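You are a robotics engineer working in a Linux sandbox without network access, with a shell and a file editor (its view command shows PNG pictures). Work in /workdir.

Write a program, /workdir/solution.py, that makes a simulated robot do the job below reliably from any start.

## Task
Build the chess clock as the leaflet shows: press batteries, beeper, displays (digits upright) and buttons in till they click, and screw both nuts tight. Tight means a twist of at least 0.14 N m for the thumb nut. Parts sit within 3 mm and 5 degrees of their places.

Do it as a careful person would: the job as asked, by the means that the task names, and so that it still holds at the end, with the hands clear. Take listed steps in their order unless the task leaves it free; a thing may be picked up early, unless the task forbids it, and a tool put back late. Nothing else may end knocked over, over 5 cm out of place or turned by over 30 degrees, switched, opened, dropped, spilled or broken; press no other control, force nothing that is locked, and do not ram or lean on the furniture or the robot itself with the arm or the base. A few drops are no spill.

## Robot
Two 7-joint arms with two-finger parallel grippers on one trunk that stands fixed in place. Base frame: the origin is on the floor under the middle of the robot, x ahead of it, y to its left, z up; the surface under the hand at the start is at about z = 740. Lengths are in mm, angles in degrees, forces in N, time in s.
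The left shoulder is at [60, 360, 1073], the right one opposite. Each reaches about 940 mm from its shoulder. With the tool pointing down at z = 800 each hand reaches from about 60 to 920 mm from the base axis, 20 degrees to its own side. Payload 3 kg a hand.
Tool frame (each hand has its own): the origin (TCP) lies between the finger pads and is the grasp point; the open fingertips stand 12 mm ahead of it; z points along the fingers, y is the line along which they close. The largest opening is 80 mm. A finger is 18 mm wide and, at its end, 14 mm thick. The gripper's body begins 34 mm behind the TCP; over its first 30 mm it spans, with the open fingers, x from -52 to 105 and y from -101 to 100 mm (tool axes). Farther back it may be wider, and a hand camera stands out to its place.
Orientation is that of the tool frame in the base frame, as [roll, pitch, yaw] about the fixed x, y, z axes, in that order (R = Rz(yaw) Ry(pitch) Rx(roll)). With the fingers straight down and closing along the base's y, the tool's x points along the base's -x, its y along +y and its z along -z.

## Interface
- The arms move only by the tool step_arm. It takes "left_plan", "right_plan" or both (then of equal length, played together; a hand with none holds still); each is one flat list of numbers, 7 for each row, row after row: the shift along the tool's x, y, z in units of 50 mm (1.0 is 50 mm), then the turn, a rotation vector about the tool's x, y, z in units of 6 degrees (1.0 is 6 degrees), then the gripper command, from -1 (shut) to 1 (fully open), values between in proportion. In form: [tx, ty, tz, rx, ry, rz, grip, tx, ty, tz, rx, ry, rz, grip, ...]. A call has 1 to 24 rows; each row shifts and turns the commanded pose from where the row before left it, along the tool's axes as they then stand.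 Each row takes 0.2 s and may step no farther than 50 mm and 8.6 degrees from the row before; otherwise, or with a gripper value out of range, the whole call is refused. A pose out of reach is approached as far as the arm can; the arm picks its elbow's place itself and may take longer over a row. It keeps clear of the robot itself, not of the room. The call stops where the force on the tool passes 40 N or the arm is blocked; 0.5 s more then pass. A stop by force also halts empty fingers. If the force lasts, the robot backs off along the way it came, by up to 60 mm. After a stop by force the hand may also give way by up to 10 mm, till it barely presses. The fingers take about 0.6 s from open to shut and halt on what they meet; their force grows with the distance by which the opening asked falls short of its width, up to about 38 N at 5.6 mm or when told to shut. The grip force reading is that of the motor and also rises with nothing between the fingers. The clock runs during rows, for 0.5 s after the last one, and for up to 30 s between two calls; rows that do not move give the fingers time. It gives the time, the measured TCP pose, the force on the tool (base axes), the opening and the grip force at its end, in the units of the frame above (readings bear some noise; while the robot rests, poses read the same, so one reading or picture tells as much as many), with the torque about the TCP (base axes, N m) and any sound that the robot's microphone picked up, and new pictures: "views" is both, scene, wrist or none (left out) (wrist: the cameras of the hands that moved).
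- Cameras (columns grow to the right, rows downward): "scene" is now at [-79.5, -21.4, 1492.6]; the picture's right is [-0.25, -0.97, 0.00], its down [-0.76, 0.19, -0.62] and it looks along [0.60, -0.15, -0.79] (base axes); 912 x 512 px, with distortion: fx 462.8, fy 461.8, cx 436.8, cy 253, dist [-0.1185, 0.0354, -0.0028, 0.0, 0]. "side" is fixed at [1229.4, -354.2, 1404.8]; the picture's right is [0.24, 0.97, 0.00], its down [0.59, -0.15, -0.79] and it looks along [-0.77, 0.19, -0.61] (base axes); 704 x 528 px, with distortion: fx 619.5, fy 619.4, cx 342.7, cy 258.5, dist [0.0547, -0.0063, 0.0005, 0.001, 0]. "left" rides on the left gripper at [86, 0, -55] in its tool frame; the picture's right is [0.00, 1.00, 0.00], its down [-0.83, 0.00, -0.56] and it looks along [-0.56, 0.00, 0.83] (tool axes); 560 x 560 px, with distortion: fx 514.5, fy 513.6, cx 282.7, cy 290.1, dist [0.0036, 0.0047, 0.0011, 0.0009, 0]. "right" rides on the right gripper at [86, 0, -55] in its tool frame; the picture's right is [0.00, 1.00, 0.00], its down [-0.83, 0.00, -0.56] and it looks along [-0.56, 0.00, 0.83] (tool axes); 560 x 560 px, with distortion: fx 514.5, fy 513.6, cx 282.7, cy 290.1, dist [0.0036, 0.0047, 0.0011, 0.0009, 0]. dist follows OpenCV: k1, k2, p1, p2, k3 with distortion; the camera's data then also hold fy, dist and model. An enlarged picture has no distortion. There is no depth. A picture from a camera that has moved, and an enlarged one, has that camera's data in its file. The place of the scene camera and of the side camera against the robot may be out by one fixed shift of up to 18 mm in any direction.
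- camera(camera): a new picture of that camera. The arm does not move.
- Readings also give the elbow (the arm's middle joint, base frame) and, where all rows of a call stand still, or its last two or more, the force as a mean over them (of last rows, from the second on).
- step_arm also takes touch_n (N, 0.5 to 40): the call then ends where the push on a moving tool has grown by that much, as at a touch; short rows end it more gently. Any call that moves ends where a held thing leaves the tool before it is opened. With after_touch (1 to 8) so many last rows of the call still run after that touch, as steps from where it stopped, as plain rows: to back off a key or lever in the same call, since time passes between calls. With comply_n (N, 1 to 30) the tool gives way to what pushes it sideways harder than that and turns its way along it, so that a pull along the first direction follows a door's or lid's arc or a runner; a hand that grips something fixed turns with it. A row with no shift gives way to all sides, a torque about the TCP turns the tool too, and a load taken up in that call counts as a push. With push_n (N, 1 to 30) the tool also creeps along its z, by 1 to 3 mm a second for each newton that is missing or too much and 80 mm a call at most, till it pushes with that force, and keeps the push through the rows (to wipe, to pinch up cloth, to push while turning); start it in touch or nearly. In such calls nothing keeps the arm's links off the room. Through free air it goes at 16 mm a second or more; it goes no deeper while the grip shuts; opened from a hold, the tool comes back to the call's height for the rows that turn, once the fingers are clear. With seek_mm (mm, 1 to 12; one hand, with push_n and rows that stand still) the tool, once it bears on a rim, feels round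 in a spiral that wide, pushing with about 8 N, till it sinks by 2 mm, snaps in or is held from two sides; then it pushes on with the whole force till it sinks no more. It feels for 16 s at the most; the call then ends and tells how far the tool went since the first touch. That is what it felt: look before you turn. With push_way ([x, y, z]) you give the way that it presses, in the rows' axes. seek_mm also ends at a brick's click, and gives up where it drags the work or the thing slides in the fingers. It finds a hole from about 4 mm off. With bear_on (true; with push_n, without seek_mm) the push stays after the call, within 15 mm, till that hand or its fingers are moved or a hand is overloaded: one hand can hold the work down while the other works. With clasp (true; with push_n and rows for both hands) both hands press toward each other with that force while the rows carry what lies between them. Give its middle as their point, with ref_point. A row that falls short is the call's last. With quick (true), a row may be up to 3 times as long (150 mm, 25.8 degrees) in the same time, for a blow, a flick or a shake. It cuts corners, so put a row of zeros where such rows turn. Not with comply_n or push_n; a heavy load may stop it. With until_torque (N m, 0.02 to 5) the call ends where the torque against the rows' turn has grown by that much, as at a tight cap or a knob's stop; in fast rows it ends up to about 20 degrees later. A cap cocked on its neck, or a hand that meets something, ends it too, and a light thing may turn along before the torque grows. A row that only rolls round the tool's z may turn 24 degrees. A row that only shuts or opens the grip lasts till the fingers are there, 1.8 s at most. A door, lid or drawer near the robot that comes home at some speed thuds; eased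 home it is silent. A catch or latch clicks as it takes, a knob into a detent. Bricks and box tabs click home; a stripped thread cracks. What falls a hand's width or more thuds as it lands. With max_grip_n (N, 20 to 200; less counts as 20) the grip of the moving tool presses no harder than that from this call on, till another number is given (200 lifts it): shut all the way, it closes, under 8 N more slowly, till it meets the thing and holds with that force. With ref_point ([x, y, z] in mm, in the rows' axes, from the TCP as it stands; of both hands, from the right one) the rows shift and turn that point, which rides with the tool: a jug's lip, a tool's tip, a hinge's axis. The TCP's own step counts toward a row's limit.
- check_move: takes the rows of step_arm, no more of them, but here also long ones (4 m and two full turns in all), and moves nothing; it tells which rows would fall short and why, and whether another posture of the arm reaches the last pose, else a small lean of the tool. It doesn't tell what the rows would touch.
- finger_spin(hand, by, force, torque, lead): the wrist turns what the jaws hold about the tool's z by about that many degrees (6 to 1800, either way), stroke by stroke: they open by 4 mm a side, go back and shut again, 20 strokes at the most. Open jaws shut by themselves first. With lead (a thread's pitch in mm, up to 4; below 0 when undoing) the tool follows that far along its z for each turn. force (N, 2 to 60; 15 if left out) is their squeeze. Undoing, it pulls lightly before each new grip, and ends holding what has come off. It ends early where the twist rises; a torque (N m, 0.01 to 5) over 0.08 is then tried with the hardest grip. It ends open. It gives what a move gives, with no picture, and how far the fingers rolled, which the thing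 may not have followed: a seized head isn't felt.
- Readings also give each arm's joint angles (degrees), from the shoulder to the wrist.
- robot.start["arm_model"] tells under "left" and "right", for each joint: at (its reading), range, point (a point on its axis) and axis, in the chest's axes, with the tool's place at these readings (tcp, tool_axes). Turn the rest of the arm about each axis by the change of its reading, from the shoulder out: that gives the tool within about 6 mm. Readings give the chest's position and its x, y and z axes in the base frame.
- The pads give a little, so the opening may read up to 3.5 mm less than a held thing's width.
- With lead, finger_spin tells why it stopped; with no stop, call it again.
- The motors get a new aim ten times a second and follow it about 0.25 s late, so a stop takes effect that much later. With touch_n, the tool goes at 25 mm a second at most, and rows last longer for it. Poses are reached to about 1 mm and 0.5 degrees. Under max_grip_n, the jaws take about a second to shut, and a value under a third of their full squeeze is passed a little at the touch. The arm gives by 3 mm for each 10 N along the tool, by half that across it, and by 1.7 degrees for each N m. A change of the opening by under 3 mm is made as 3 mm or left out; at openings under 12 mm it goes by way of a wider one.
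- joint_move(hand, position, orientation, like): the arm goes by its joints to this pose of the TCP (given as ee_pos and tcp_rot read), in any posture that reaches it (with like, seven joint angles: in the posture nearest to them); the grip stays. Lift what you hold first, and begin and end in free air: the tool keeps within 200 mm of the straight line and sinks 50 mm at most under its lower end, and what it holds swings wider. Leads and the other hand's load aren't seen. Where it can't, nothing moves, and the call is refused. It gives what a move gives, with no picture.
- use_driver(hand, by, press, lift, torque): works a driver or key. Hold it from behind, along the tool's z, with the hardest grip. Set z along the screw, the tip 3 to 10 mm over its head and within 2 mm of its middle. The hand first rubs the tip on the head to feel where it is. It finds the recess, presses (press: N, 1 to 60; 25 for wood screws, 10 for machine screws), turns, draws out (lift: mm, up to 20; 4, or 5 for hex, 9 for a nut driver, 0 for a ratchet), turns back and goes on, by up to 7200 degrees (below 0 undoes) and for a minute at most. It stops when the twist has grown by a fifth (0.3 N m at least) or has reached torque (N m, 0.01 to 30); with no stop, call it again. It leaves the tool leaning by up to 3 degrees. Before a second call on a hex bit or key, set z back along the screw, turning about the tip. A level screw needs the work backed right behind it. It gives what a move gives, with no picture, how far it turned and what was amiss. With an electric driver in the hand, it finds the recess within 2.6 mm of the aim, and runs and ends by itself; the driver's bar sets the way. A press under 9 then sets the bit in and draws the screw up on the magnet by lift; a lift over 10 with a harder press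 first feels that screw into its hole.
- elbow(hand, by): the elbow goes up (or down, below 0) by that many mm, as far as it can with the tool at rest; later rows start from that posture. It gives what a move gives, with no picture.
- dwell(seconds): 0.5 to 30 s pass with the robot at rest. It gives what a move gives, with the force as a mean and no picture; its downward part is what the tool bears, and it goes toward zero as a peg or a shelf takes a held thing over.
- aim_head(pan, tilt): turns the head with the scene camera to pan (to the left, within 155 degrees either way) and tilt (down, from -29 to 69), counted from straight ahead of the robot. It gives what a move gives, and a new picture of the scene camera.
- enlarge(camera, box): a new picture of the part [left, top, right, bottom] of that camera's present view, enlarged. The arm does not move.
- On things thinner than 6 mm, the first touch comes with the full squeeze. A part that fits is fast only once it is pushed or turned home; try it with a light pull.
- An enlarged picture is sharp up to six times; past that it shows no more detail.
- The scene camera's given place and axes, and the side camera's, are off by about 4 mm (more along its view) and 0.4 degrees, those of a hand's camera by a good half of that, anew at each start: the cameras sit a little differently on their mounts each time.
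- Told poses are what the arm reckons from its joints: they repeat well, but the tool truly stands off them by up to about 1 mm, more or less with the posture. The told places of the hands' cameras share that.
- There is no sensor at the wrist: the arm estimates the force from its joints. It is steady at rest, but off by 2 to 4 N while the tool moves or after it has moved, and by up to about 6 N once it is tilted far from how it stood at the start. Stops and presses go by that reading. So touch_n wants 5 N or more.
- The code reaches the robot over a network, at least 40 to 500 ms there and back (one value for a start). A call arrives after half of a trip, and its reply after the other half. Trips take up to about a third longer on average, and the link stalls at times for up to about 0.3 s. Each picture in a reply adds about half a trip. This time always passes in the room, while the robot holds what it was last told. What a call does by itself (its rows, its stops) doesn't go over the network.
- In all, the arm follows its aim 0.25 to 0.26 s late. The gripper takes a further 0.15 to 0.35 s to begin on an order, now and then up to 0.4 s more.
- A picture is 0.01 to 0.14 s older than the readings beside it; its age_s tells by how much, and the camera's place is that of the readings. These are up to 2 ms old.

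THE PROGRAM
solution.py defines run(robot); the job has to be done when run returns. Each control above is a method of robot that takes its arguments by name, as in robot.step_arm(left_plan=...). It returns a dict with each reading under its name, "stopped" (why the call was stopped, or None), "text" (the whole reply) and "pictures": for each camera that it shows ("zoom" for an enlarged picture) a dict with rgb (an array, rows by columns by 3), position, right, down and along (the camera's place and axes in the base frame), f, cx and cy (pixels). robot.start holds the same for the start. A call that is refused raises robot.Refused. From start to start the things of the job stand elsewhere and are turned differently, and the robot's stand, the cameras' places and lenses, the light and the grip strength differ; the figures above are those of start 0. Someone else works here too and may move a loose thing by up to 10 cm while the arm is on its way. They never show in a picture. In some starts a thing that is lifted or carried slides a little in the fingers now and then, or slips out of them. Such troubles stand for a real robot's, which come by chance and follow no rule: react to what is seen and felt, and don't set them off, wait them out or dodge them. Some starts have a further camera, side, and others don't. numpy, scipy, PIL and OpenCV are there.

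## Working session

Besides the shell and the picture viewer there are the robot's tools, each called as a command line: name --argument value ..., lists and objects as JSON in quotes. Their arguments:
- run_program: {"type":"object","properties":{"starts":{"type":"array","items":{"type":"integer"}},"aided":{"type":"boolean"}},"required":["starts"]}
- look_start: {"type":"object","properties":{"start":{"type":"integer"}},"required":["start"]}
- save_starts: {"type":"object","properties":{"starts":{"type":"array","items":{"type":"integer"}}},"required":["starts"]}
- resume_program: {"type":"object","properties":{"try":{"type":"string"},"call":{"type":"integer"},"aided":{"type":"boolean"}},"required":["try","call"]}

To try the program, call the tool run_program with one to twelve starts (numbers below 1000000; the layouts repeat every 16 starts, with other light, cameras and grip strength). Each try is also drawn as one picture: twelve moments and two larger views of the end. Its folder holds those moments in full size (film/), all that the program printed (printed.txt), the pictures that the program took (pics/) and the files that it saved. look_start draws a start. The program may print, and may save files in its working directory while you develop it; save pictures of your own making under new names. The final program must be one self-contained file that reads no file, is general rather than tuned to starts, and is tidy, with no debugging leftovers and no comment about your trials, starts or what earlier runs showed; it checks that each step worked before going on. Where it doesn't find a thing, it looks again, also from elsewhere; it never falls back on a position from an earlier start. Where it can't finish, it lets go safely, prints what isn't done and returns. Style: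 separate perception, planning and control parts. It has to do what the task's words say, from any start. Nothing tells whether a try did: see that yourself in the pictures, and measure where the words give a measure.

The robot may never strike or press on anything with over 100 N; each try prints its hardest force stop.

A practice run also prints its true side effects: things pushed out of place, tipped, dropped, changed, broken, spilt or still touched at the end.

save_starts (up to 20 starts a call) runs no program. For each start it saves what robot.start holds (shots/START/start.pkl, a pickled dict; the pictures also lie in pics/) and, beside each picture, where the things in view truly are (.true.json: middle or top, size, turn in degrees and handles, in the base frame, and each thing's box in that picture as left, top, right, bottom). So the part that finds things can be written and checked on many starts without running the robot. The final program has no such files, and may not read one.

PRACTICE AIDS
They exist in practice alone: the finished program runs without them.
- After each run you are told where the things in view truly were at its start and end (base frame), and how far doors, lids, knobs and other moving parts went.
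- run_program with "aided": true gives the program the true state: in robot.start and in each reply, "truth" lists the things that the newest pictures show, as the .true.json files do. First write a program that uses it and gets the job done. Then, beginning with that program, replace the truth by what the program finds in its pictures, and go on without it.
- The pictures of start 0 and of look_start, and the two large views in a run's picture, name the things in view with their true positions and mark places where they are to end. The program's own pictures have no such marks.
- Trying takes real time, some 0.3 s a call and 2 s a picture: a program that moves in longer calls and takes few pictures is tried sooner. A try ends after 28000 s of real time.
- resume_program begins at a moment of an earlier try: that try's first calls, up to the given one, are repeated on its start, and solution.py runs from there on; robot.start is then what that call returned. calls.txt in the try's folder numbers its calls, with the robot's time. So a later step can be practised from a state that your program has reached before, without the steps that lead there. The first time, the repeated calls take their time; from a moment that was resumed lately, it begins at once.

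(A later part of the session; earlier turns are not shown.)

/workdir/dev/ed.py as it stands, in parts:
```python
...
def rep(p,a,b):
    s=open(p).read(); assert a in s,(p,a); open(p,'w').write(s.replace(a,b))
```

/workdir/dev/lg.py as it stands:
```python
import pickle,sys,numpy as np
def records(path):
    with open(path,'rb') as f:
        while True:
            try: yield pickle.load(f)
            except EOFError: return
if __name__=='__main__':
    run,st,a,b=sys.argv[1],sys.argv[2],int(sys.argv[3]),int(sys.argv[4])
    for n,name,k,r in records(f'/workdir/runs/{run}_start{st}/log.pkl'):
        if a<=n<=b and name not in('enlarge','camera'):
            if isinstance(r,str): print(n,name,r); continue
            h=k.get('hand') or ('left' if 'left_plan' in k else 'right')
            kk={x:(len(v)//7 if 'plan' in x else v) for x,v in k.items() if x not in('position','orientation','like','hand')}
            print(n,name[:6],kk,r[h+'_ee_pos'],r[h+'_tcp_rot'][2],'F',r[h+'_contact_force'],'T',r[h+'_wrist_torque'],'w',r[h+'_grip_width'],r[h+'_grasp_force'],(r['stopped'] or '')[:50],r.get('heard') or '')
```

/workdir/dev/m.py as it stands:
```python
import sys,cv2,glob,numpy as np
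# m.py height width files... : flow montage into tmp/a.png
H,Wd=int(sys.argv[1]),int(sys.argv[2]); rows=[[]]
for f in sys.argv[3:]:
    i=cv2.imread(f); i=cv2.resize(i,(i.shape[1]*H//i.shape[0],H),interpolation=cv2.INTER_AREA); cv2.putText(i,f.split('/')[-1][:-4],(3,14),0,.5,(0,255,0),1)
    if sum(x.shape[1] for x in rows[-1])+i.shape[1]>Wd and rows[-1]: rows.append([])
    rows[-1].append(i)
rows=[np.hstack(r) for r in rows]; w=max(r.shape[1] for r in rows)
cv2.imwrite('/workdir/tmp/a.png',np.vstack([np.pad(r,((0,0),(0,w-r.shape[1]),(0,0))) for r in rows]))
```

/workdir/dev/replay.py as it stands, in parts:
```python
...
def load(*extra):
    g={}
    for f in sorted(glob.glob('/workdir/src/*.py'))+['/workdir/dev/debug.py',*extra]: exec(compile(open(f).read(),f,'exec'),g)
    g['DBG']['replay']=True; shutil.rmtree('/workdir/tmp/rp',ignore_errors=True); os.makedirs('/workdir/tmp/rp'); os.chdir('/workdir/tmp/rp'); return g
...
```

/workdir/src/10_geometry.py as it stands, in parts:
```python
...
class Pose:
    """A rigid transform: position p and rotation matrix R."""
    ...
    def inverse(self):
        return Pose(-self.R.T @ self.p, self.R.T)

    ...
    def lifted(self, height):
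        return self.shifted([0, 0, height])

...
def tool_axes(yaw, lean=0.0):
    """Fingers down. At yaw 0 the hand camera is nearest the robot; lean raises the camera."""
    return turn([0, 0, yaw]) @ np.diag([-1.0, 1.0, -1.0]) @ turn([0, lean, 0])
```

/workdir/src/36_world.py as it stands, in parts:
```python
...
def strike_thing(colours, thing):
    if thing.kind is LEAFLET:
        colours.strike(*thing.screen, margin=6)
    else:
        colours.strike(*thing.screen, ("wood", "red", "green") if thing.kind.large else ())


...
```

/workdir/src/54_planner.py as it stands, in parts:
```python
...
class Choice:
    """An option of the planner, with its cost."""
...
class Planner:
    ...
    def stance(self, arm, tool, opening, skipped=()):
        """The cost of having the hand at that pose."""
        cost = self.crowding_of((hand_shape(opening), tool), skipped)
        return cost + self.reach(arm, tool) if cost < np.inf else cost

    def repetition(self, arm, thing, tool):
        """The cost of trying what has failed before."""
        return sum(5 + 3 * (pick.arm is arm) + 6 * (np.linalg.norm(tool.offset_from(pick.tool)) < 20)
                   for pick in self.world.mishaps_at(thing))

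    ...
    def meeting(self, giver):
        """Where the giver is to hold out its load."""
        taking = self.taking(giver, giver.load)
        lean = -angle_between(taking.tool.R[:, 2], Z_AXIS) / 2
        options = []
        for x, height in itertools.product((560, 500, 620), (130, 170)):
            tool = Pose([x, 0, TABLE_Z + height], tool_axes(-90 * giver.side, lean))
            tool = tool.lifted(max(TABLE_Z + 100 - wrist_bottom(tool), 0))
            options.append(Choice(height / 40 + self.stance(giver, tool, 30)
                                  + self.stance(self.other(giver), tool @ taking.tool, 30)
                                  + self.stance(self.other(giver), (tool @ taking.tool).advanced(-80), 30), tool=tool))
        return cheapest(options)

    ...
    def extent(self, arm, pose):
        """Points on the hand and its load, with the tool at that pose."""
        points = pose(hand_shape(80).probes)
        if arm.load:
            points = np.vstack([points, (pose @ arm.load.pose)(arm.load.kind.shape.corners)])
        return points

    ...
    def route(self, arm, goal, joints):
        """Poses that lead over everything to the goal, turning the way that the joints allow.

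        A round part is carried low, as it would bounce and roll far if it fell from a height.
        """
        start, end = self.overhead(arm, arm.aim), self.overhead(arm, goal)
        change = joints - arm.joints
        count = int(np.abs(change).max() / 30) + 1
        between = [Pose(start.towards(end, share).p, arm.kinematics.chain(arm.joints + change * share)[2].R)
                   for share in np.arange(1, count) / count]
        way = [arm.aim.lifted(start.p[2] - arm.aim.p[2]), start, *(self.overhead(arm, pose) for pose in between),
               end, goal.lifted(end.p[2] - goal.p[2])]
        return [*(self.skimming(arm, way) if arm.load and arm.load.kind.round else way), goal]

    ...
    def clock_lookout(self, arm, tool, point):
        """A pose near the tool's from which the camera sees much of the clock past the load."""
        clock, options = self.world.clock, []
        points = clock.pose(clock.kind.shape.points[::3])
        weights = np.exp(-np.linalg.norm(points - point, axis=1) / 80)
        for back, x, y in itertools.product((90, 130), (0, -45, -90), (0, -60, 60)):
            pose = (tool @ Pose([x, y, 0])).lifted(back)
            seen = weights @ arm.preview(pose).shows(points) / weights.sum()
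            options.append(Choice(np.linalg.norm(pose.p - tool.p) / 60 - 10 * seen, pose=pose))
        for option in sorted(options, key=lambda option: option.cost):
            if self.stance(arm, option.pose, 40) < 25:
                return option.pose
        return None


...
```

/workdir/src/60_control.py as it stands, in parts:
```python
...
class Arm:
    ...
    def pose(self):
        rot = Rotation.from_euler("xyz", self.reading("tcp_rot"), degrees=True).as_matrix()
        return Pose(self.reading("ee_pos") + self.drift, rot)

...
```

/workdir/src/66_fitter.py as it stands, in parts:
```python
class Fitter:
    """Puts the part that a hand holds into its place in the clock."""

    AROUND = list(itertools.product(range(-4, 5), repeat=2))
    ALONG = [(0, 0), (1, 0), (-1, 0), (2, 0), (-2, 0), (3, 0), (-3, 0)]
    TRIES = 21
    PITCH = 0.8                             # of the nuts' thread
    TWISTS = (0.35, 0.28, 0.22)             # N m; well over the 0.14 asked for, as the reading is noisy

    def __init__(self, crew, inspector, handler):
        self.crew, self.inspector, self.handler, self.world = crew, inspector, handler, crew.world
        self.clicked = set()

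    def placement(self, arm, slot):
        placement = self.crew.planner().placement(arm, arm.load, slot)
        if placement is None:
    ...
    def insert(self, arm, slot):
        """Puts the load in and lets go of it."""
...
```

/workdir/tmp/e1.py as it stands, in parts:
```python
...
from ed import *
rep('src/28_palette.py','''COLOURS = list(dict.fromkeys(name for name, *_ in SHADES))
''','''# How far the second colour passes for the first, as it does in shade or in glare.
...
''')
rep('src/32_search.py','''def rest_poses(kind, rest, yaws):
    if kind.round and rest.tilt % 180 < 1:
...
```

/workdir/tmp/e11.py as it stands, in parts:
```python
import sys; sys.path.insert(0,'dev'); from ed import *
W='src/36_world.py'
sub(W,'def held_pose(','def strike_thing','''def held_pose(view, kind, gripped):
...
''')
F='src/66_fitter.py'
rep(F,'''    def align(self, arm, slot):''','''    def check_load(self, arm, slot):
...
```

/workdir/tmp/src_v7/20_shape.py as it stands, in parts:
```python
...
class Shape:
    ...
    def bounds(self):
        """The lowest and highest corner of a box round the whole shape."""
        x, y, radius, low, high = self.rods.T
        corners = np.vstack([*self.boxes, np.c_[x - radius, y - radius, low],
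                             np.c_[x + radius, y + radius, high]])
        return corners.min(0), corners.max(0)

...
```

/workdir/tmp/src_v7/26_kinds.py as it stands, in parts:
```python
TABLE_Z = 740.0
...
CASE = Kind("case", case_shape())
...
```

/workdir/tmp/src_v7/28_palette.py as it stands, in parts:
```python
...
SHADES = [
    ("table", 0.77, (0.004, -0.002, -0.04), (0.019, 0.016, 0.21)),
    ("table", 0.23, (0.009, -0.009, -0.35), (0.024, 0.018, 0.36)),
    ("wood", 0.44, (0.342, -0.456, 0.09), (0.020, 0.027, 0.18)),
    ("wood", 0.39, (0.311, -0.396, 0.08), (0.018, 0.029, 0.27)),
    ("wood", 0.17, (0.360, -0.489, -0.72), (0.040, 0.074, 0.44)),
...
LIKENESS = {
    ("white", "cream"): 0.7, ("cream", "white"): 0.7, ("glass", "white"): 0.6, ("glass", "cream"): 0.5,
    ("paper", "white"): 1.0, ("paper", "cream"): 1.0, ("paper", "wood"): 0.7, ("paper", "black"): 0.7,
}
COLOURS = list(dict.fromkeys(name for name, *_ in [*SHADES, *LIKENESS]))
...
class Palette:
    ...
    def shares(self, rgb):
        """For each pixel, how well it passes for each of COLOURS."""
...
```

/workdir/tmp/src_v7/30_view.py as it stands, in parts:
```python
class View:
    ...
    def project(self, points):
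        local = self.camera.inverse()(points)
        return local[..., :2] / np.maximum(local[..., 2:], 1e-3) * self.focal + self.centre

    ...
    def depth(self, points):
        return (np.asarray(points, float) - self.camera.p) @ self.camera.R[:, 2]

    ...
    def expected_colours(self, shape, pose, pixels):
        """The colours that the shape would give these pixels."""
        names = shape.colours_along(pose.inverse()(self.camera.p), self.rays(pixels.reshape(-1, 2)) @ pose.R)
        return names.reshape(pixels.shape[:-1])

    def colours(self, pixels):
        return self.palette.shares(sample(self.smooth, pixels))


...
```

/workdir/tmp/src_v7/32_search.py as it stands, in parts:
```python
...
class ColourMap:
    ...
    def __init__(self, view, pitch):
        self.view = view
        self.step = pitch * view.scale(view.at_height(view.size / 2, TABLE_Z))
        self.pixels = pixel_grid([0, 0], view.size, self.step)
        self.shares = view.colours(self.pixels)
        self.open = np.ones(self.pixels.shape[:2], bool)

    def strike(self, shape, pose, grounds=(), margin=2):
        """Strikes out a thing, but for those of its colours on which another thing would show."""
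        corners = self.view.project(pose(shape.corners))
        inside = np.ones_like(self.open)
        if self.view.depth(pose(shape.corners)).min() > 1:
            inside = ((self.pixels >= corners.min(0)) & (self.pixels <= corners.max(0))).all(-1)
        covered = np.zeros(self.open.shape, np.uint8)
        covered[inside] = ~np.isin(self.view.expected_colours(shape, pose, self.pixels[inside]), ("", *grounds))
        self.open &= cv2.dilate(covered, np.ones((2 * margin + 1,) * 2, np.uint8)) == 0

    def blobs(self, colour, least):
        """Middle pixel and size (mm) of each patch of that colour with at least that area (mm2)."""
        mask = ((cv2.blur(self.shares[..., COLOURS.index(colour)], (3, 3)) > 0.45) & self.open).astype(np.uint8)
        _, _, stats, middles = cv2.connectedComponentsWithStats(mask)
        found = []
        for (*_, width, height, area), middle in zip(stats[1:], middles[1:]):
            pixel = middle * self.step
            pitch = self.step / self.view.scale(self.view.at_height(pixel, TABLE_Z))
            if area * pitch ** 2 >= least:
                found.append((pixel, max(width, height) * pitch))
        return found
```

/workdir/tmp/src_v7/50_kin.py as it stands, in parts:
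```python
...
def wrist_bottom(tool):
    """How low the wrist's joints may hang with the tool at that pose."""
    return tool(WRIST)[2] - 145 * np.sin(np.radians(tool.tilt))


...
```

```bash
cd /workdir; ls runs/049_start119/pics | grep -E "^11(0[0-9]|1[0-2]).*png"; python dev/m.py 560 1700 runs/049_start119/pics/1109*.png runs/049_start119/pics/1112*.png  runs/049_start119/o1051_survey.jpg; cat dev/dumps.py
```

```text
1100_scene.png
1101_zoom.png
1102_zoom.png
1103_zoom.png
1104_zoom.png
1105_zoom.png
1106_zoom.png
1109_left.png
1112_left.png
import sys,glob,pickle,time; sys.path.insert(0,'/workdir/dev'); from replay import load
g=load(); globals().update(g); import os; os.chdir('/workdir')
K={k.name:k for k in [CASE,LEAFLET,*TRAYS,*PARTS]}
def mkview(d):
    v=View.__new__(View); v.rgb=d['rgb']; v.focal,v.centre=d['focal'],d['centre']; v.size=np.array(v.rgb.shape[1::-1]); v.camera=Pose(*d['camera']); v.told=Pose(*d['told'])
    v.smooth=cv2.GaussianBlur(v.rgb.astype(np.float32),(0,0),0.8); v.palette=Palette.__new__(Palette); v.palette.cast=d['cast']
    v.screens=[(K[n].shape if isinstance(n,str) else fingers_shape(int(n)),Pose(p,R)) for n,p,R in d['screens'] if n!='clock']; return v
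def rd(f):
    d=pickle.load(open(f,'rb')); d['views']=[mkview(v) for v in d['views']]
    for k in('pose','before'):
        if k in d: d[k]=Pose(*d[k])
    d['K']=K.get(d['kind']); d['f']=f; return d
def dumps(pat): return (rd(f) for f in sorted(glob.glob('/workdir/runs/'+pat)))
def draw(items,name='/workdir/tmp/a.png',H=400,W=1600):
    ims=[]
    for view,shape,pose,tag in items:
        im=np.clip(view.rgb[...,::-1]*(190/max(np.percentile(view.rgb,97),40)),0,255).astype('u1').copy()
        for u in Edges(view,shape,pose).pixels: cv2.circle(im,(int(u[0]*16),int(u[1]*16)),16,(255,255,0),-1,cv2.LINE_AA,4)
        im=cv2.resize(im,(H,H),interpolation=cv2.INTER_AREA); cv2.putText(im,tag,(3,14),0,.5,(0,255,0),1); ims.append(im)
    n=W//H; ims+=[ims[0]*0]*(-len(ims)%n); cv2.imwrite(name,np.vstack([np.hstack(ims[i:i+n]) for i in range(0,len(ims),n)]))
```

View /workdir/tmp/a.png

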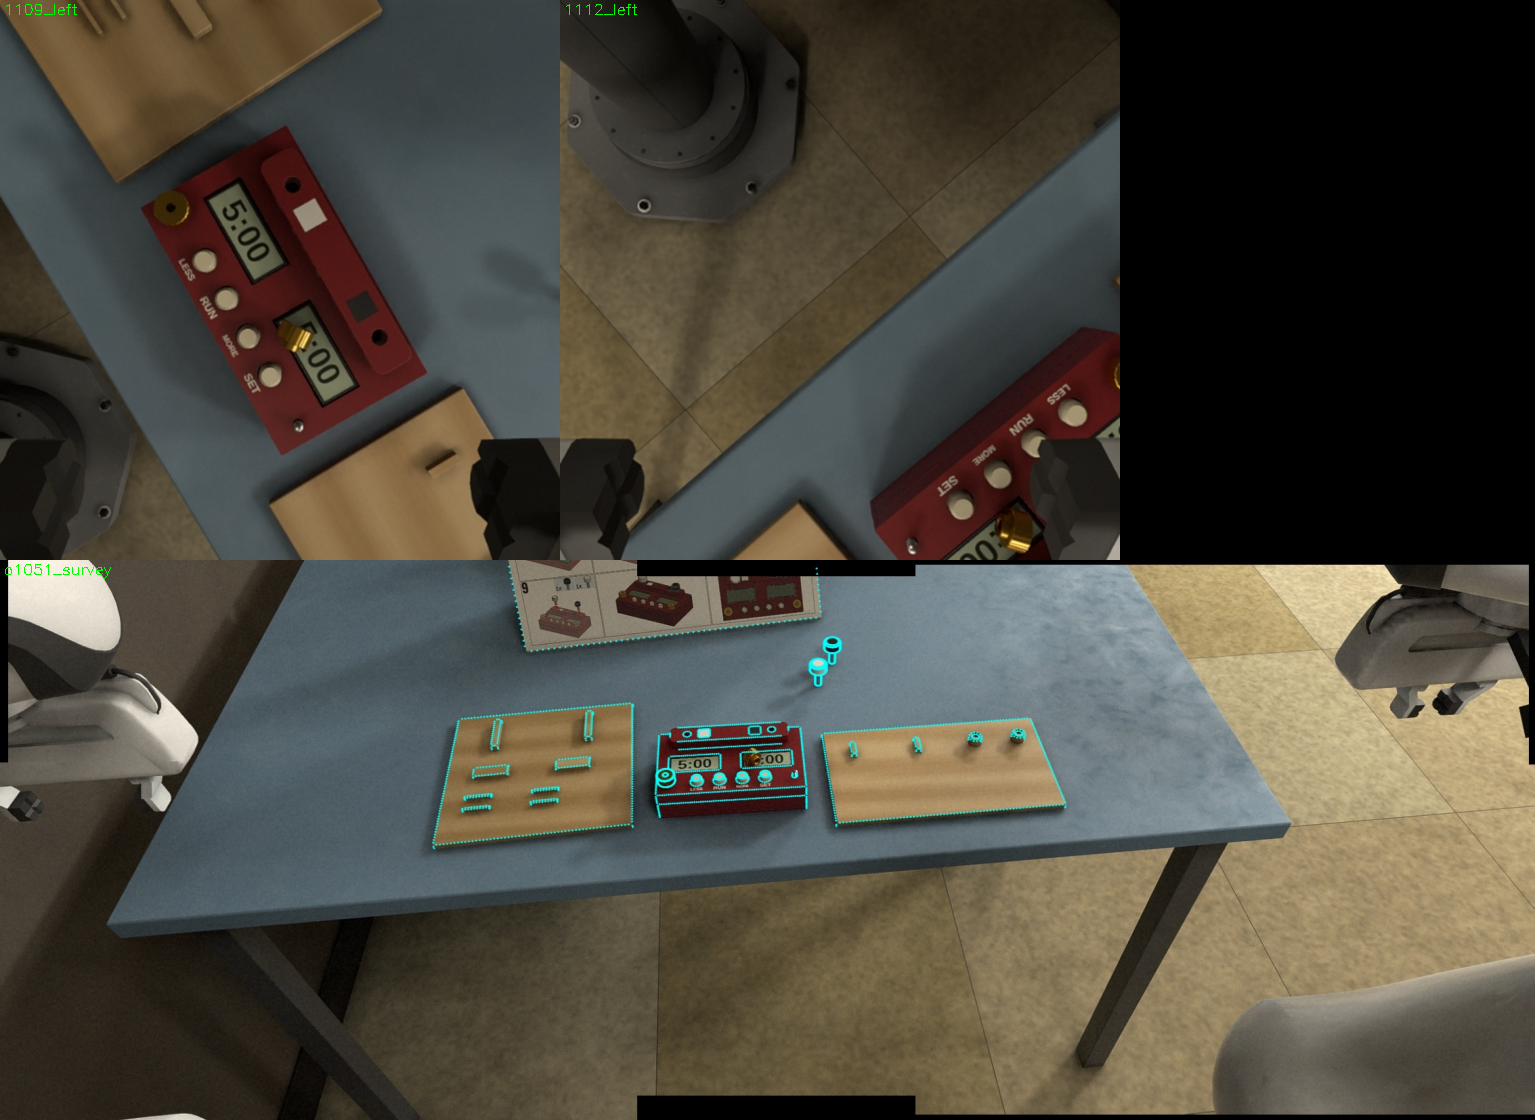

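```bash
cd /workdir; cat src/28_palette*; grep -n "Shape(\|colour\|\"[a-z]*\")" src/25_parts* | cut -c1-170; grep -n "def expected_colours" -A16 src/30_view*
```

```text
# ======================================================================================
# Perception: colours, pictures, and the finding and fitting of shapes in them
# ======================================================================================

# Shades of each colour, as tints (see below) relative to the table's: weight, middle, spread.
SHADES = [
    ("table", 0.77, (0.004, -0.002, -0.04), (0.019, 0.016, 0.21)),
    ("table", 0.23, (0.009, -0.009, -0.35), (0.024, 0.018, 0.36)),
    ("wood", 0.44, (0.342, -0.456, 0.09), (0.020, 0.027, 0.18)),
    ("wood", 0.39, (0.311, -0.396, 0.08), (0.018, 0.029, 0.27)),
    ("wood", 0.17, (0.360, -0.489, -0.72), (0.040, 0.074, 0.44)),
    ("red", 0.28, (0.643, -0.110, -0.41), (0.166, 0.020, 0.29)),
    ("red", 0.40, (1.053, -0.092, -0.64), (0.107, 0.020, 0.21)),
    ("red", 0.33, (1.107, -0.038, -1.49), (0.379, 0.058, 0.39)),
    ("green", 0.20, (-0.224, -0.383, -0.25), (0.122, 0.078, 0.28)),
    ("green", 0.35, (-0.656, -0.614, -0.71), (0.102, 0.048, 0.19)),
    ("green", 0.44, (-0.904, -0.694, -0.89), (0.053, 0.026, 0.18)),
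    ("glass", 0.46, (0.109, -0.259, 0.27), (0.016, 0.029, 0.18)),
    ("glass", 0.54, (0.098, -0.279, 0.12), (0.016, 0.018, 0.23)),
    ("black", 0.45, (0.167, -0.111, -0.90), (0.028, 0.024, 0.30)),
    ("black", 0.21, (0.262, -0.268, -1.37), (0.127, 0.118, 0.37)),
    ("black", 0.33, (0.016, -0.002, -1.57), (0.048, 0.037, 0.30)),
    ("orange", 0.38, (0.555, -0.871, -0.16), (0.037, 0.191, 0.29)),
    ("orange", 0.62, (0.623, -1.532, -0.56), (0.023, 0.243, 0.29)),
    ("brass", 0.49, (0.415, -1.109, -0.35), (0.024, 0.100, 0.31)),
    ("brass", 0.27, (0.240, -0.904, -0.87), (0.034, 0.162, 0.19)),
    ("brass", 0.24, (0.449, -1.316, -1.03), (0.059, 0.120, 0.30)),
    ("brass", 0.10, (0.200, -0.700, 0.60), (0.040, 0.200, 0.25)),
    ("cream", 0.47, (0.209, -0.257, 0.38), (0.015, 0.020, 0.22)),
    ("cream", 0.36, (0.210, -0.266, 0.22), (0.017, 0.021, 0.25)),
    ("cream", 0.18, (0.165, -0.214, -0.39), (0.053, 0.063, 0.27)),
    ("white", 0.65, (0.181, -0.162, 0.45), (0.016, 0.016, 0.22)),
    ("white", 0.17, (0.206, -0.183, -0.21), (0.078, 0.061, 0.27)),
    ("white", 0.18, (0.297, -0.340, -0.37), (0.019, 0.030, 0.17)),
]
# How far the second colour passes for the first, as it does in shade or in glare.
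LIKENESS = {
    ("white", "cream"): 0.7, ("cream", "white"): 0.7, ("glass", "white"): 0.6, ("glass", "cream"): 0.5,
    ("paper", "white"): 1.0, ("paper", "cream"): 1.0, ("paper", "wood"): 0.7, ("paper", "black"): 0.7,
}
COLOURS = list(dict.fromkeys(name for name, *_ in [*SHADES, *LIKENESS]))


def tints(rgb):
    """Red against green, blue against green, and brightness, all as logarithms."""
    log = np.log(np.asarray(rgb, np.float32) + 6)
    return np.stack([log[..., 0] - log[..., 1], log[..., 2] - log[..., 1], log.mean(-1)], -1)


class Palette:
    """Tells colours apart for one camera, whose cast it takes from the blue table."""

    MIDDLES = np.array([middle for _, _, middle, _ in SHADES], np.float32)
    SPREADS = np.array([spread for *_, spread in SHADES], np.float32)
    WEIGHTS = np.array([weight for _, weight, *_ in SHADES], np.float32)
    MEMBERS = np.array([[LIKENESS.get((colour, name), name == colour) for colour in COLOURS]
                        for name, *_ in SHADES], np.float32)

    def __init__(self, rgb):
        pixels = tints(cv2.blur(rgb, (5, 5))[::3, ::3]).reshape(-1, 3)
        pixels = pixels[pixels[:, 2] > np.percentile(pixels[:, 2], 90) - 0.9]
        blueness = pixels[:, 1] - pixels[:, 0]
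        self.cast = np.median(pixels[np.abs(blueness - np.percentile(blueness, 90)) < 0.03], axis=0)
        for _ in range(3):
            near = np.linalg.norm(pixels[:, :2] - self.cast[:2], axis=1) < 0.05
            self.cast = np.median(pixels[near], axis=0)

    def shares(self, rgb):
        """For each pixel, how well it passes for each of COLOURS."""
        tint = (tints(rgb) - self.cast).reshape(-1, 3)
        sharp = self.SPREADS ** -2
        square = tint ** 2 @ sharp.T - 2 * tint @ (self.MIDDLES * sharp).T + (self.MIDDLES ** 2 * sharp).sum(1)
        density = (1 + square / 7) ** -5 * self.WEIGHTS / self.SPREADS.prod(1)
        return (density @ self.MEMBERS / (density.sum(1, keepdims=True) + 0.3)).reshape(*np.shape(rgb)[:-1], -1)


def colour_weights(names, own):
    """Turns colour names into weights on COLOURS; the ground round a part is 'not its own'."""
    weights = (np.asarray(names)[..., None] == np.array(COLOURS)).astype(np.float32)
    weights[np.isin(names, ("", "other")), COLOURS.index(own)] = -1
    return weights


3:    shape = Shape("red", 2.5)
14:        shape.lathe(side * 73, -32, [(2.5, 23), (2.5, 47.5), (1.5, 49)], [], "any")
20:            shape.block(side * x, -14, 1.75, 10, 6, 19.9, "any")
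22:            shape.box(side * x, -14, 5.7, 20, 6, 7, "black")
24:                shape.block(side * x, y, 5.7, 2.8, 6, 15.6, "black")
31:    shape = Shape("red", 2.5)
37:    for side, colour in ((-1, "white"), (1, "black")):
38:        shape.patch(side * 42, -2, 60.4, 26.4, 15, "other")
39:        shape.patch(side * 30, 34, 14, 14, 28, colour)
40:        shape.spot(side * 50, 34, 4.6, 28, "other")
42:            shape.spot(side * x, -32, radius, 15, "other")
47:    shape = Shape("green", 2.0)
52:        shape.spot(side * 73, -18, 3, 2, "other")
53:        shape.patch(side * 42, 12, 44, 6, 2, "brass")
55:            shape.lathe(side * x, -18, [(2.5, 2), (2.5, 8), (1.6, 9)], [2], "any")
57:            shape.block(side * 42 + end * 30.3, 12, 2, 28.6, 2, 5, "black")
59:                shape.block(side * 42 + end * 20.8, y, 18, 2, 2, 5, "black")
65:    shape = Shape("black", 1.5)
68:    shape.patch(0, 0, 54.9, 20.9, 14, "glass")
69:    shape.box(0, 0, 40, 15, 14, 14.1, "any")
76:    shape = Shape("orange", 1.2)
78:    shape.lathe(0, 0, [(7.25, -25.05), (7.25, -21)], [0], "any")
79:    shape.lathe(0, 0, [(7.25, 21), (7.25, 25.05)], [1], "any")
86:    shape = Shape("black", 1.0)
88:    shape.spot(0, 0, 1.6, 15, "any")
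98:    shape = Shape("cream", 0.8)
100:    shape.spot(0, 0, 3.5, 0, "any")
108:    shape = Shape("brass", 1.0)
111:        shape.spot(0, 0, 2.8, z, "any")
115:def plunger_shape(colour):
116:    shape = Shape(colour, 1.0)
117:    shape.lathe(0, 0, [(3, 0), (4, 1.3), (4, 25)], [1], "any")
124:    shape = Shape("white", 2.0)
127:    shape.box(0, 0, 4, 20, -2, 2, "any")
135:    shape = Shape("wood", 4.0)
147:    shape = Shape("wood", 4.0)
153:        shape.spot(x, 38, 4.5, 18, "any")
159:    shape = Shape("paper", 8.0)
162:    shape.box(0, 150, 380, 250, 0, 0.1, "any")
172:    shape = Shape("black", 2.5)
182:    shape = Shape("black", 10.0)
59:    def expected_colours(self, shape, pose, pixels):
60-        """The colours that the shape would give these pixels."""
61-        names = shape.colours_along(pose.inverse()(self.camera.p), self.rays(pixels.reshape(-1, 2)) @ pose.R)
62-        return names.reshape(pixels.shape[:-1])
63-
64-    def colours(self, pixels):
65-        return self.palette.shares(sample(self.smooth, pixels))
66-
67-
68-def camera_pose(picture):
69-    axes = np.array([picture["right"], picture["down"], picture["along"]], float).T
70-    left, _, right = np.linalg.svd(axes)
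71-    return Pose(picture["position"], left @ right)
72-
73-
74-def stitched(pictures):
75-    """One picture from enlarged parts of the same view."""
```

```bash
cd /workdir; cat dev/ed.py; cat dev/surveys.py; cp -r src tmp/src_v8; python - <<'E'
import sys; sys.path.insert(0,'dev')
from ed import *
rep('src/28_palette.py','''COLOURS = list(dict.fromkeys(name for name, *_ in [*SHADES, *LIKENESS]))
''','''COLOURS = list(dict.fromkeys(name for name, *_ in [*SHADES, *LIKENESS]))


def camouflage(colour):
    """The colours of a large thing on which a part of this colour is not to be looked for."""
    if colour in ("brass", "orange"):
        return "brass", "orange"
    if colour in ("white", "cream", "glass"):
        return "white", "cream", "glass", "any", "other"
    return "black", "any", "other"
''')
rep('src/32_search.py','''        self.open = np.ones(self.pixels.shape[:2], bool)

    def strike(self, shape, pose, grounds=(), margin=2):
        """Strikes out a thing, but for those of its colours on which another thing would show."""
        corners = self.view.project(pose(shape.corners))
        inside = np.ones_like(self.open)
        if self.view.depth(pose(shape.corners)).min() > 1:
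            inside = ((self.pixels >= corners.min(0)) & (self.pixels <= corners.max(0))).all(-1)
        covered = np.zeros(self.open.shape, np.uint8)
        covered[inside] = ~np.isin(self.view.expected_colours(shape, pose, self.pixels[inside]), ("", *grounds))
        self.open &= cv2.dilate(covered, np.ones((2 * margin + 1,) * 2, np.uint8)) == 0
''','''        self.open = np.ones((len(COLOURS), *self.pixels.shape[:2]), bool)

    def strike(self, shape, pose, margin=2, bearing=False):
        """Strikes out a thing; one that may be bearing a part, only where that would not stand out."""
        corners = self.view.project(pose(shape.corners))
        inside = np.ones_like(self.open[0])
        if self.view.depth(pose(shape.corners)).min() > 1:
            inside = ((self.pixels >= corners.min(0)) & (self.pixels <= corners.max(0))).all(-1)
        names = self.view.expected_colours(shape, pose, self.pixels[inside])
        covered = np.zeros(inside.shape, np.uint8)
        for colour, left_open in zip(COLOURS, self.open):
            covered[inside] = np.isin(names, camouflage(colour)) if bearing else names != ""
            left_open &= cv2.dilate(covered, np.ones((2 * margin + 1,) * 2, np.uint8)) == 0
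''')
rep('src/32_search.py','''        mask = ((cv2.blur(self.shares[..., COLOURS.index(colour)], (3, 3)) > 0.45) & self.open).astype(np.uint8)
''','''        index = COLOURS.index(colour)
        mask = ((cv2.blur(self.shares[..., index], (3, 3)) > 0.45) & self.open[index]).astype(np.uint8)
''')
rep('src/36_world.py','''        colours.strike(*thing.screen, ("wood", "red", "green") if thing.kind.large else ())''','''        colours.strike(*thing.screen, bearing=thing.kind.large)''')
rep('src/66_fitter.py','TWISTS = (0.35, 0.28, 0.22)             #','TWISTS = (0.35, 0.28, 0.22, 0.22, 0.2)  #')
E
grep -n "\.open\|strike(" src/* dev/*.py | cut -c1-140
```

```text
def sub(p,a,b,new):
    s=open(p).read(); i=s.index(a); j=s.index(b,i) if b else len(s); open(p,'w').write(s[:i]+new+s[j:])
def rep(p,a,b):
    s=open(p).read(); assert a in s,(p,a); open(p,'w').write(s.replace(a,b))
"""Benchmark of World.survey on dumped surveys: surveys.py [pattern]"""
import sys; sys.path.insert(0,'/workdir/dev')
import os; os.environ['OMP_NUM_THREADS']=os.environ['OPENBLAS_NUM_THREADS']='1'
from dumps import *
from lg import records
import multiprocessing as mp
cv2.setNumThreads(1)
NAMES={'circuit board':'board','clock cover':'cover','clock display':'display','push button':'button','thumb nut':'nut','clock case':'case'}
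def truth_at(d,n):
    T=None
    for i,name,k,r in records(d+'/log.pkl'):
        if i>n: break
        if isinstance(r,dict) and r.get('truth') and name=='aim_head': T=r['truth']
    return T
def world_of(f):
    d=pickle.load(open(f,'rb')); V=[mkview(v) for v in d['views']]; W=World([])
    for n,p,R in d['seated']: W.seat(next(s for s in SLOTS if s.name==n),Pose(p,R))
    return W,V
def one(f):
    n=int(os.path.basename(f)[1:5]); T=truth_at(os.path.dirname(f),n); W,V=world_of(f); t0=time.time()
    RAW['survey'](W,*V); dt=time.time()-t0; out=[]
    C=next((np.array(t['centre']) for t in T if t['name']=='clock case'),None)
    left=[t for t in W.things if t.kind in PARTS]
    for t in T:
        k=NAMES.get(t['name'],t['name']); c=np.array(t['centre'])
        if k=='case':
            if W.clock.pose is None or np.linalg.norm(W.clock.centre[:2]-c[:2])>25: out.append('MISS case')
            continue
        m=[x for x in left if x.kind.name==k and np.linalg.norm(x.centre[:2]-c[:2])<25]
        if m:
            x=min(m,key=lambda x:np.linalg.norm(x.centre-c)); left.remove(x)
            if k in('display','board','cover') and abs(x.pose.tilt-t['tilt'])>30: out.append(f'TILT {k}')
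        elif not any(s.kind.name==k for s in W.seated) or np.linalg.norm(c[:2]-C[:2])>85: out.append(f'miss {k}{[int(v) for v in c]}')
    nuts=[x for x in left if x.kind is NUT]
    out+=[f'FALSE {x.kind.name}{[int(v) for v in x.centre]}' for x in left if x not in nuts[:1]]
    out+=[f'no {k.name}' for k in (LEAFLET,*TRAYS,NUT) if W.unseen(k)]
    for x in W.of_kind(*TRAYS):
        if abs(wrap(x.pose.yaw+90))>10: out.append(f'YAW {x.kind.name} {x.pose.yaw:.0f}')
    for x in W.of_kind(LEAFLET): out.append(f'#{x.pose.p[0]:.0f},{x.pose.p[1]:.0f},{x.pose.yaw:.0f}')
    return f,out,dt
def files():
    F=[]
    for d in sorted(glob.glob('/workdir/runs/03*_start*')):
        L=sorted(glob.glob(d+'/d*_survey.pkl')); F+=L[1:2]+L[2:][-1:]
    return F
if __name__=='__main__':
    F=[f for f in files() if len(sys.argv)<2 or sys.argv[1] in f]
    with mp.Pool(2) as p: R=p.map(one,F)
    for f,out,dt in R:
        if any(o[0]!='#' for o in out): print(f[14:-11],'; '.join(out))
    print(len(R),'surveys, time max %.1f'%max(r[2] for r in R))
src/32_search.py:150:        self.open = np.ones((len(COLOURS), *self.pixels.shape[:2]), bool)
src/32_search.py:152:    def strike(self, shape, pose, margin=2, bearing=False):
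src/32_search.py:155:        inside = np.ones_like(self.open[0])
src/32_search.py:160:        for colour, left_open in zip(COLOURS, self.open):
src/32_search.py:167:        mask = ((cv2.blur(self.shares[..., index], (3, 3)) > 0.45) & self.open[index]).astype(np.uint8)
src/36_world.py:111:            colours.open &= (points[..., :2] - a) @ [a[1] - b[1], b[0] - a[0]] >= 0
src/36_world.py:113:            colours.strike(shape, pose, margin=5)
src/36_world.py:281:        colours.strike(*thing.screen, margin=6)
src/36_world.py:283:        colours.strike(*thing.screen, bearing=thing.kind.large)
src/54_planner.py:157:                    option = Choice(cost, thing=thing, arm=arm, grasp=grasp, tool=tool, opening=opened.opening)
src/60_control.py:42:        self.opening = min(self.width, 80.0)
src/60_control.py:97:                plan += [float(value) for value in (*step.p / 50, *turn_of(step.R) / 6, self.opening / 40 - 1)]
src/60_control.py:139:        self.opening = float(np.clip(opening, 0, 80))
src/60_control.py:218:        choice.arm.opening = opening
src/62_inspector.py:41:                vantage.arm.opening = 80
src/64_handler.py:21:            arm.opening = 80
src/64_handler.py:28:            arm.opening = pick.opening
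src/64_handler.py:54:            arm.opening = 0
src/64_handler.py:92:        taker.opening = 80
src/64_handler.py:96:        taker.opening = grasp.width + 8
src/66_fitter.py:68:        arm.load, arm.opening = None, max(arm.width, 28)
dev/debug.py:114:      arms=[dict(cor=pk(a.correction),cast=a.palette.cast,opening=a.opening,aim=pk(a.aim),drift=a.drift,lens=(a.lens.focal,
dev/debug.py:122:        a.calibrated=True; a.correction=Pose(*s['cor']); a.palette=Palette.__new__(Palette); a.palette.cast=s['cast']; a.op
dev/exp1.py:13:        G=Pose([560,0,865],tool_axes(-90*g.side,-45)); g.opening=13; k.opening=21
dev/exp1.py:26:    a.opening=14; travel(a,U.lifted(60)); a.move(U,shift=10); r=a.set_opening(0); print(r['text'])
dev/exp7.py:13:        reply=L.call("finger_spin",hand=arm.name,by=1080,force=15,torque=0.2,lead=0.8); arm.aim,arm.opening=arm.pose,arm.widt
```

```bash
cd /workdir; sed -i "s#glob.glob('/workdir/src/\*.py')#glob.glob(os.environ.get('SRC','/workdir/src')+'/*.py')#" dev/replay.py; python - <<'E'
import sys; sys.path.insert(0,'dev')
from ed import *
rep('dev/surveys.py',"'/workdir/runs/03*_start*'","'/workdir/runs/04[79]_start*'")
rep('dev/surveys.py',"F+=L[1:2]+L[2:][-1:]","F+=L[1:2]+L[2::5]")
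E
ls runs/04[79]_start*/d*_survey.pkl | wc -l; time SRC=/workdir/tmp/src_v8 python dev/surveys.py > tmp/sv_old.txt; time python dev/surveys.py > tmp/sv_new.txt; diff tmp/sv_old.txt tmp/sv_new.txt
```

```text
219
Still running in the background as job /tmp/bash_jobs.1000/d68059eb44c9 (pid 14285).
```

```bash
cd /workdir; python - <<'E'
import sys; sys.path.insert(0,'dev')
from ed import *
P='src/54_planner.py'
rep(P,'''    def repetition(self, arm, thing, tool):''','''    def hazard(self, start, end):
        """The cost of carrying a part over the clock or along the table's edge, where a fall would do most harm."""
        points = np.linspace(start, end, 16)
        in_clock = (np.abs(self.world.clock.pose.inverse()(points)) < CASE.shape.bounds[1] + 15)[:, :2].all(1)
        over_edge = [cv2.pointPolygonTest(self.world.outline, point[:2], True) < 50 for point in points]
        risky = in_clock | over_edge
        return risky.mean() * np.linalg.norm((end - start)[:2]) / 30 + risky[-1]

    def repetition(self, arm, thing, tool):''')
rep(P,'''        for x, height in itertools.product((560, 500, 620), (130, 170)):
            tool = Pose([x, 0, TABLE_Z + height], tool_axes(-90 * giver.side, lean))
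            tool = tool.lifted(max(TABLE_Z + 100 - wrist_bottom(tool), 0))
            options.append(Choice(height / 40 + self.stance(giver, tool, 30)
''','''        for x, y, height in itertools.product((560, 500, 620), (0, -120, 120), (130, 170)):
            tool = Pose([x, y, TABLE_Z + height], tool_axes(-90 * giver.side, lean))
            tool = tool.lifted(max(TABLE_Z + 100 - wrist_bottom(tool), 0))
            options.append(Choice(height / 40 + abs(y) / 120 + self.hazard(giver.aim.p, tool.p)
                                  + self.stance(giver, tool, 30)
''')
rep(P,'''            options.append(Choice(np.linalg.norm(pose.p - tool.p) / 60 - 10 * seen, pose=pose))''',
'''            cost = np.linalg.norm(pose.p - tool.p) / 60 - 10 * seen + self.hazard(arm.aim.p, pose.p)
            options.append(Choice(cost, pose=pose))''')
rep(P,'''(pose @ arm.load.pose)(arm.load.kind.shape.corners)])
        return points''','''(pose @ arm.load.pose)(arm.load.kind.shape.probes)])
        return points''')
rep(P,'''        A round part is carried low, as it would bounce and roll far if it fell from a height.''','''        A small part is carried low, as it would bounce and roll far if it fell from a height.''')
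rep(P,'''if arm.load and arm.load.kind.round else way''','''if arm.load and not arm.load.kind.large else way''')
E
grep -n "probes" src/20_shape.py; sed -n 105,135p dev/debug.py | cut -c1-260; ls runs/047_start64/s*.pkl | head -30 | xargs -n1 basename | tr '\n' ' '
```

```text
110:    def probes(self):
@wrap_method(Handler,'grip')
def _(old,self,arm,thing,grasp,tool):
    old(self,arm,thing,grasp,tool); note(' grip',arm.name,thing.kind.name,arm.width,'at',r1(arm.load.pose.p),'err',r1((tool.inverse()@arm.pose).offset_from(Pose())))
@wrap_method(Arm,'swing')
def _(old,self,pose,joints):
    note(' swing',r1(self.joints),r1(joints)); old(self,pose,joints)
def save_state(job,tag):
    W=job.world; pk=lambda P:(P.p,P.R)
    S=dict(calls=DBG['calls'],outline=W.outline,things=[('clock' if t is W.clock else t.kind.name,pk(t.pose),t.doubt) for t in W.things],seated=[(s.name,pk(P)) for s,P in W.seated.items()],head=pk(job.inspector.head_correction),
      arms=[dict(cor=pk(a.correction),cast=a.palette.cast,opening=a.opening,aim=pk(a.aim),drift=a.drift,lens=(a.lens.focal,a.lens.centre),kin=a.kinematics.__dict__|dict(efforts={},tool=pk(a.kinematics.tool)),load=a.load and (a.load.kind.name,pk(a.load.pose),a.
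    pickle.dump(S,open(f"s{DBG['calls']:04d}_{tag.replace(' ','_')}.pkl",'wb'))
def load_state(job,S):
    W=job.world; K={k.name:k for k in [CASE,LEAFLET,*TRAYS,*PARTS]}; DBG['calls']=S['calls']; W.outline=S['outline']; job.inspector.head_correction=Pose(*S['head'])
    for n,P in S['seated']: W.seat(next(s for s in SLOTS if s.name==n),Pose(*P))
    for n,P,d in S['things']:
        t=W.clock if n=='clock' else Thing(K[n],None); t.pose,t.doubt=Pose(*P),d; W.things.append(t)
    for a,s in zip(job.crew.arms,S['arms']):
        a.calibrated=True; a.correction=Pose(*s['cor']); a.palette=Palette.__new__(Palette); a.palette.cast=s['cast']; a.opening=s['opening']; a.aim=Pose(*s['aim']); a.drift=s['drift']; a.lens.focal,a.lens.centre=s['lens']
        a.kinematics.__dict__.update(s['kin']|dict(tool=Pose(*s['kin']['tool'])))
        if s['load']: a.load=Load(Thing(K[s['load'][0]],Pose()),Pose(*s['load'][1]),s['load'][2])
import sys as _sys, builtins as _b
def quiet(f):
    """All prints go to notes.txt; only the last lines are echoed."""
    def g(robot):
        if DBG.get('replay'): return f(robot)
        out=_sys.stdout; _sys.stdout=open('notes.txt','w')
        try: f(robot)
        except Exception: traceback.print_exc(file=_sys.stdout)
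        finally: _sys.stdout.close(); _sys.stdout=out; print(''.join(l[:160]+'\n' for l in open('notes.txt').read().split('\n')[-2:-1]))
    return g
@wrap_method(Fitter,'lower')
s0047_begun.pkl s0074_above_left_battery.pkl s0081_left_battery.pkl s0104_above_right_battery.pkl s0111_right_battery.pkl s0134_above_beeper.pkl s0150_beeper.pkl s0173_above_board.pkl s0186_board.pkl s0212_above_left_display.pkl s0220_left_display.pkl s0243_above_right_display.pkl s0251_right_display.pkl s0355_above_button_1.pkl s0362_button_1.pkl s0487_above_button_2.pkl s0494_button_2.pkl s0544_above_button_3.pkl s0551_button_3.pkl s0720_above_button_4.pkl s0726_button_4.pkl s0753_above_rocker_bar.pkl s0767_rocker_bar.pkl s0792_above_cover.pkl s0804_cover.pkl s0828_above_left_nut.pkl s0840_left_nut.pkl s0915_above_right_nut.pkl s0927_right_nut.pkl s1002_above_white_plunger.pkl 
```

```bash
cd /workdir; cat tmp/sv_old.txt | cut -c1-160; cat tmp/sv_new.txt | cut -c1-160; cat /tmp/bash_jobs.1000/d68059eb44c9/stderr; ps aux | grep surveys | head -3
```

```text
047_start103/d0138 miss rocker bar[672, -180, 760]; #944,78,-85
047_start75/d0242 miss rocker bar[572, -180, 760]; #868,3,-86
047_start79/d0029 miss display[522, 249, 755]; FALSE display[612, 65, 751]; YAW square tray -104; #855,81,-100
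047_start79/d0236 YAW square tray -104; #855,81,-100
049_start117/d0368 miss display[182, -207, 12]; FALSE display[1079, -614, 747]; #860,-32,-100
049_start117/d0408 miss display[182, -207, 12]; FALSE display[1089, -529, 747]; #860,-32,-100
049_start119/d1141 no nut; #943,80,-85
049_start119/d1368 no nut; #943,80,-85
049_start120/d0891 miss rocker bar[669, 91, 745]; #935,125,-88
049_start123/d0311 miss display[269, 70, 7]; FALSE display[1089, -408, 747]; #871,2,-85
049_start124/d0228 miss display[614, 69, 775]; #911,6,-92
049_start124/d0488 miss display[616, 71, 787]; miss display[614, 70, 773]; #911,6,-92
049_start126/d0317 miss beeper[638, 52, 755]; #877,36,-94
049_start127/d0029 YAW square tray -104; #855,81,-100
049_start127/d0208 YAW square tray -104; #854,80,-100
049_start127/d0540 YAW square tray -104; #855,81,-100
049_start127/d0737 YAW square tray -104; #854,80,-100
049_start127/d0863 YAW square tray -104; #855,81,-100
70 surveys, time max 40.4

real	12m24.424s
user	23m27.721s
sys	0m14.876s
```

```bash
cd /workdir; for s in 118 121 122 127; do echo "## $s"; ls runs/049_start$s/s*.pkl | tail -1; ls runs/049_start$s/d*_m.pkl | tail -4 | tr '\n' ' '; dev/n.sh 049 $s 0 2000 | grep -E "measured" | tail -4; done; sed -n 1,30p src/25_parts.py; sed -n 45,62p src/25_parts.py; sed -n 168,193p src/25_parts.py
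```

```text
## 118
runs/049_start118/s0112_left_battery.pkl
runs/049_start118/d0257_m.pkl runs/049_start118/d0279_m.pkl runs/049_start118/d0306_m.pkl runs/049_start118/d0332_m.pkl [257]  measured battery [543.5, -157.7, 762.5] tilt68.6 d [2.7, -2.3, 6.0] sup [0.95, 0.82]
[279]  measured battery [540.8, -159.0, 763.2] tilt69.6 d [3.4, -2.8, 8.0] sup [0.95, 0.71]
[306]  measured battery [540.6, -159.3, 762.6] tilt69.4 d [7.5, -4.9, 6.9] sup [0.78, 0.46]
[332]  measured battery [539.3, -159.4, 763.1] tilt70.8 d [-3.2, 2.1, 15.1] sup [0.77, 0.91]
## 121
runs/049_start121/s0083_left_battery.pkl
runs/049_start121/d0219_m.pkl runs/049_start121/d0246_m.pkl runs/049_start121/d0271_m.pkl runs/049_start121/d0311_m.pkl [219]  measured battery [683.5, -12.8, 753.6] tilt90.0 d [0.5, 0.4, 1.0] sup [0.59, 0.68]
[246]  measured battery [683.4, -12.3, 753.5] tilt90.0 d [0.4, -0.1, 1.2] sup [0.94, 0.82]
[271]  measured battery [682.0, -19.0, 752.4] tilt90.0 d [-0.2, -3.1, 3.9] sup [0.82, 0.66]
[311]  measured battery [683.7, -18.9, 754.1] tilt90.0 d [0.2, 0.6, 1.4] sup [0.62, 0.82]
## 122
runs/049_start122/s0423_button_2.pkl
runs/049_start122/d0627_m.pkl runs/049_start122/d0644_m.pkl runs/049_start122/d0671_m.pkl runs/049_start122/d0703_m.pkl [627]  measured button [599.1, -76.4, 746.9] tilt90.0 d [-0.2, -0.0, 0.3] sup [0.83, 0.58]
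[644]  measured button [599.3, -76.5, 747.0] tilt90.0 d [0.1, 0.0, 0.5] sup [0.86, 0.57]
[671]  measured button [685.7, -4.6, 753.1] tilt90.0 d [2.6, -0.4, 6.6] sup [0.6, 0.91]
[703]  measured button [686.4, -5.0, 753.1] tilt90.0 d [2.9, -0.5, 6.6] sup [0.75, 0.89]
## 127
runs/049_start127/s0645_button_3.pkl
runs/049_start127/d0801_m.pkl runs/049_start127/d0828_m.pkl runs/049_start127/d0853_m.pkl runs/049_start127/d0873_m.pkl [801]  measured button [601.4, -29.5, 751.7] tilt88.3 d [-0.3, 1.9, -3.2] sup [0.7, 0.6]
[828]  measured button [601.3, -30.0, 751.8] tilt91.5 d [-1.0, 1.6, 3.1] sup [0.71, 0.7]
[853]  measured button [609.3, -32.2, 745.2] tilt164.0 d [2.6, 0.1, -5.5] sup [0.49, 0.37]
[873]  measured button [602.9, -32.9, 755.8] tilt4.2 d [0.4, -0.1, -0.2] sup [0.34, 0.4]
def case_shape():
    """Origin under the middle; x to the clock's right, y to its back."""
    shape = Shape("red", 2.5)
    shape.box(0, 0, 170, 100, 0, 6)
    shape.rect(0, 0, 169.9, 99.9, 26)
    shape.rect(0, 0, 164.1, 94.1, 26)
    shape.uprights(0, 0, 169.9, 99.9, 2, 26)
    shape.ring(0, -14, 10.15, 10)
    shape.ring(0, -14, 8.2, 10)
    for side in (-1, 1):
        shape.box(0, side * 48.5, 170, 3, 0, 26)
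        shape.box(side * 83.5, 0, 3, 100, 0, 26)
        shape.lathe(side * 73, -32, [(5, 6), (5, 23)], [1])
        shape.lathe(side * 73, -32, [(2.5, 23), (2.5, 47.5), (1.5, 49)], [], "any")
        shape.block(side * 54, 34, 5.8, 9.6, 6, 24)
        shape.box(0, 34 + side * 8.1, 11.8, 4.3, 6, 27.8)
        for x in (20, 73):
            shape.block(side * x, 12, 5.7, 5.7, 6, 23)
        for x in (13.6, 66.4):
            shape.block(side * x, -14, 1.75, 10, 6, 19.9, "any")
        for x in (23, 57):
            shape.box(side * x, -14, 5.7, 20, 6, 7, "black")
            for y in (-23.2, -4.8):
                shape.block(side * x, y, 5.7, 2.8, 6, 15.6, "black")
        for y in (25.9, 42.1):
            shape.block(side * 4.2, y, 3.4, 4.3, 27.8, 34)
    return shape


def cover_shape():

def board_shape():
    shape = Shape("green", 2.0)
    shape.box(0, 0, 160, 60, 0, 2)
    shape.rect(0, 0, 160, 60, 2, 3)
    shape.block(0, 12, 15.9, 24.1, 2, 14, "black", 0.5)
    for side in (-1, 1):
        shape.spot(side * 73, -18, 3, 2, "other")
        shape.patch(side * 42, 12, 44, 6, 2, "brass")
        for x in (13, 39):
            shape.lathe(side * x, -18, [(2.5, 2), (2.5, 8), (1.6, 9)], [2], "any")
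        for end in (-1, 1):
            shape.block(side * 42 + end * 30.3, 12, 2, 28.6, 2, 5, "black")
            for y in (-1.3, 25.3):
                shape.block(side * 42 + end * 20.8, y, 18, 2, 2, 5, "black")
    return shape



@functools.cache
def fingers_shape(opening):
    """The two fingers in the tool frame."""
    shape = Shape("black", 2.5)
    for side in (-1, 1):
        for width, inner, outer, low, high in ((18, 0, 14, -6, FINGERTIP), (20, 5, 20, -15, -6), (22, 7, 25, -34, -15)):
            shape.block(0, side * (opening + inner + outer) / 2, width, outer - inner, low, high)
    return shape


@functools.cache
def hand_shape(opening):
    """The fingers with the gripper's body, its camera and the wrist."""
    shape = Shape("black", 10.0)
    shape.include(fingers_shape(opening), Pose())
    shape.block(0, 0, 46, 202, -44, -34)
    shape.block(0, 0, 62, 202, -112, -44)
    shape.block(-40, 0, 24, 40, -86, -45)
    shape.block(93, 0, 32, 30, -88, -52)
    shape.block(55, 0, 60, 12, -102, -70)
    shape.block(0, 0, 96, 184, -150, -112)
    shape.lathe(0, 0, [(65, -270), (65, -150)], [0, 1])
    return shape
```

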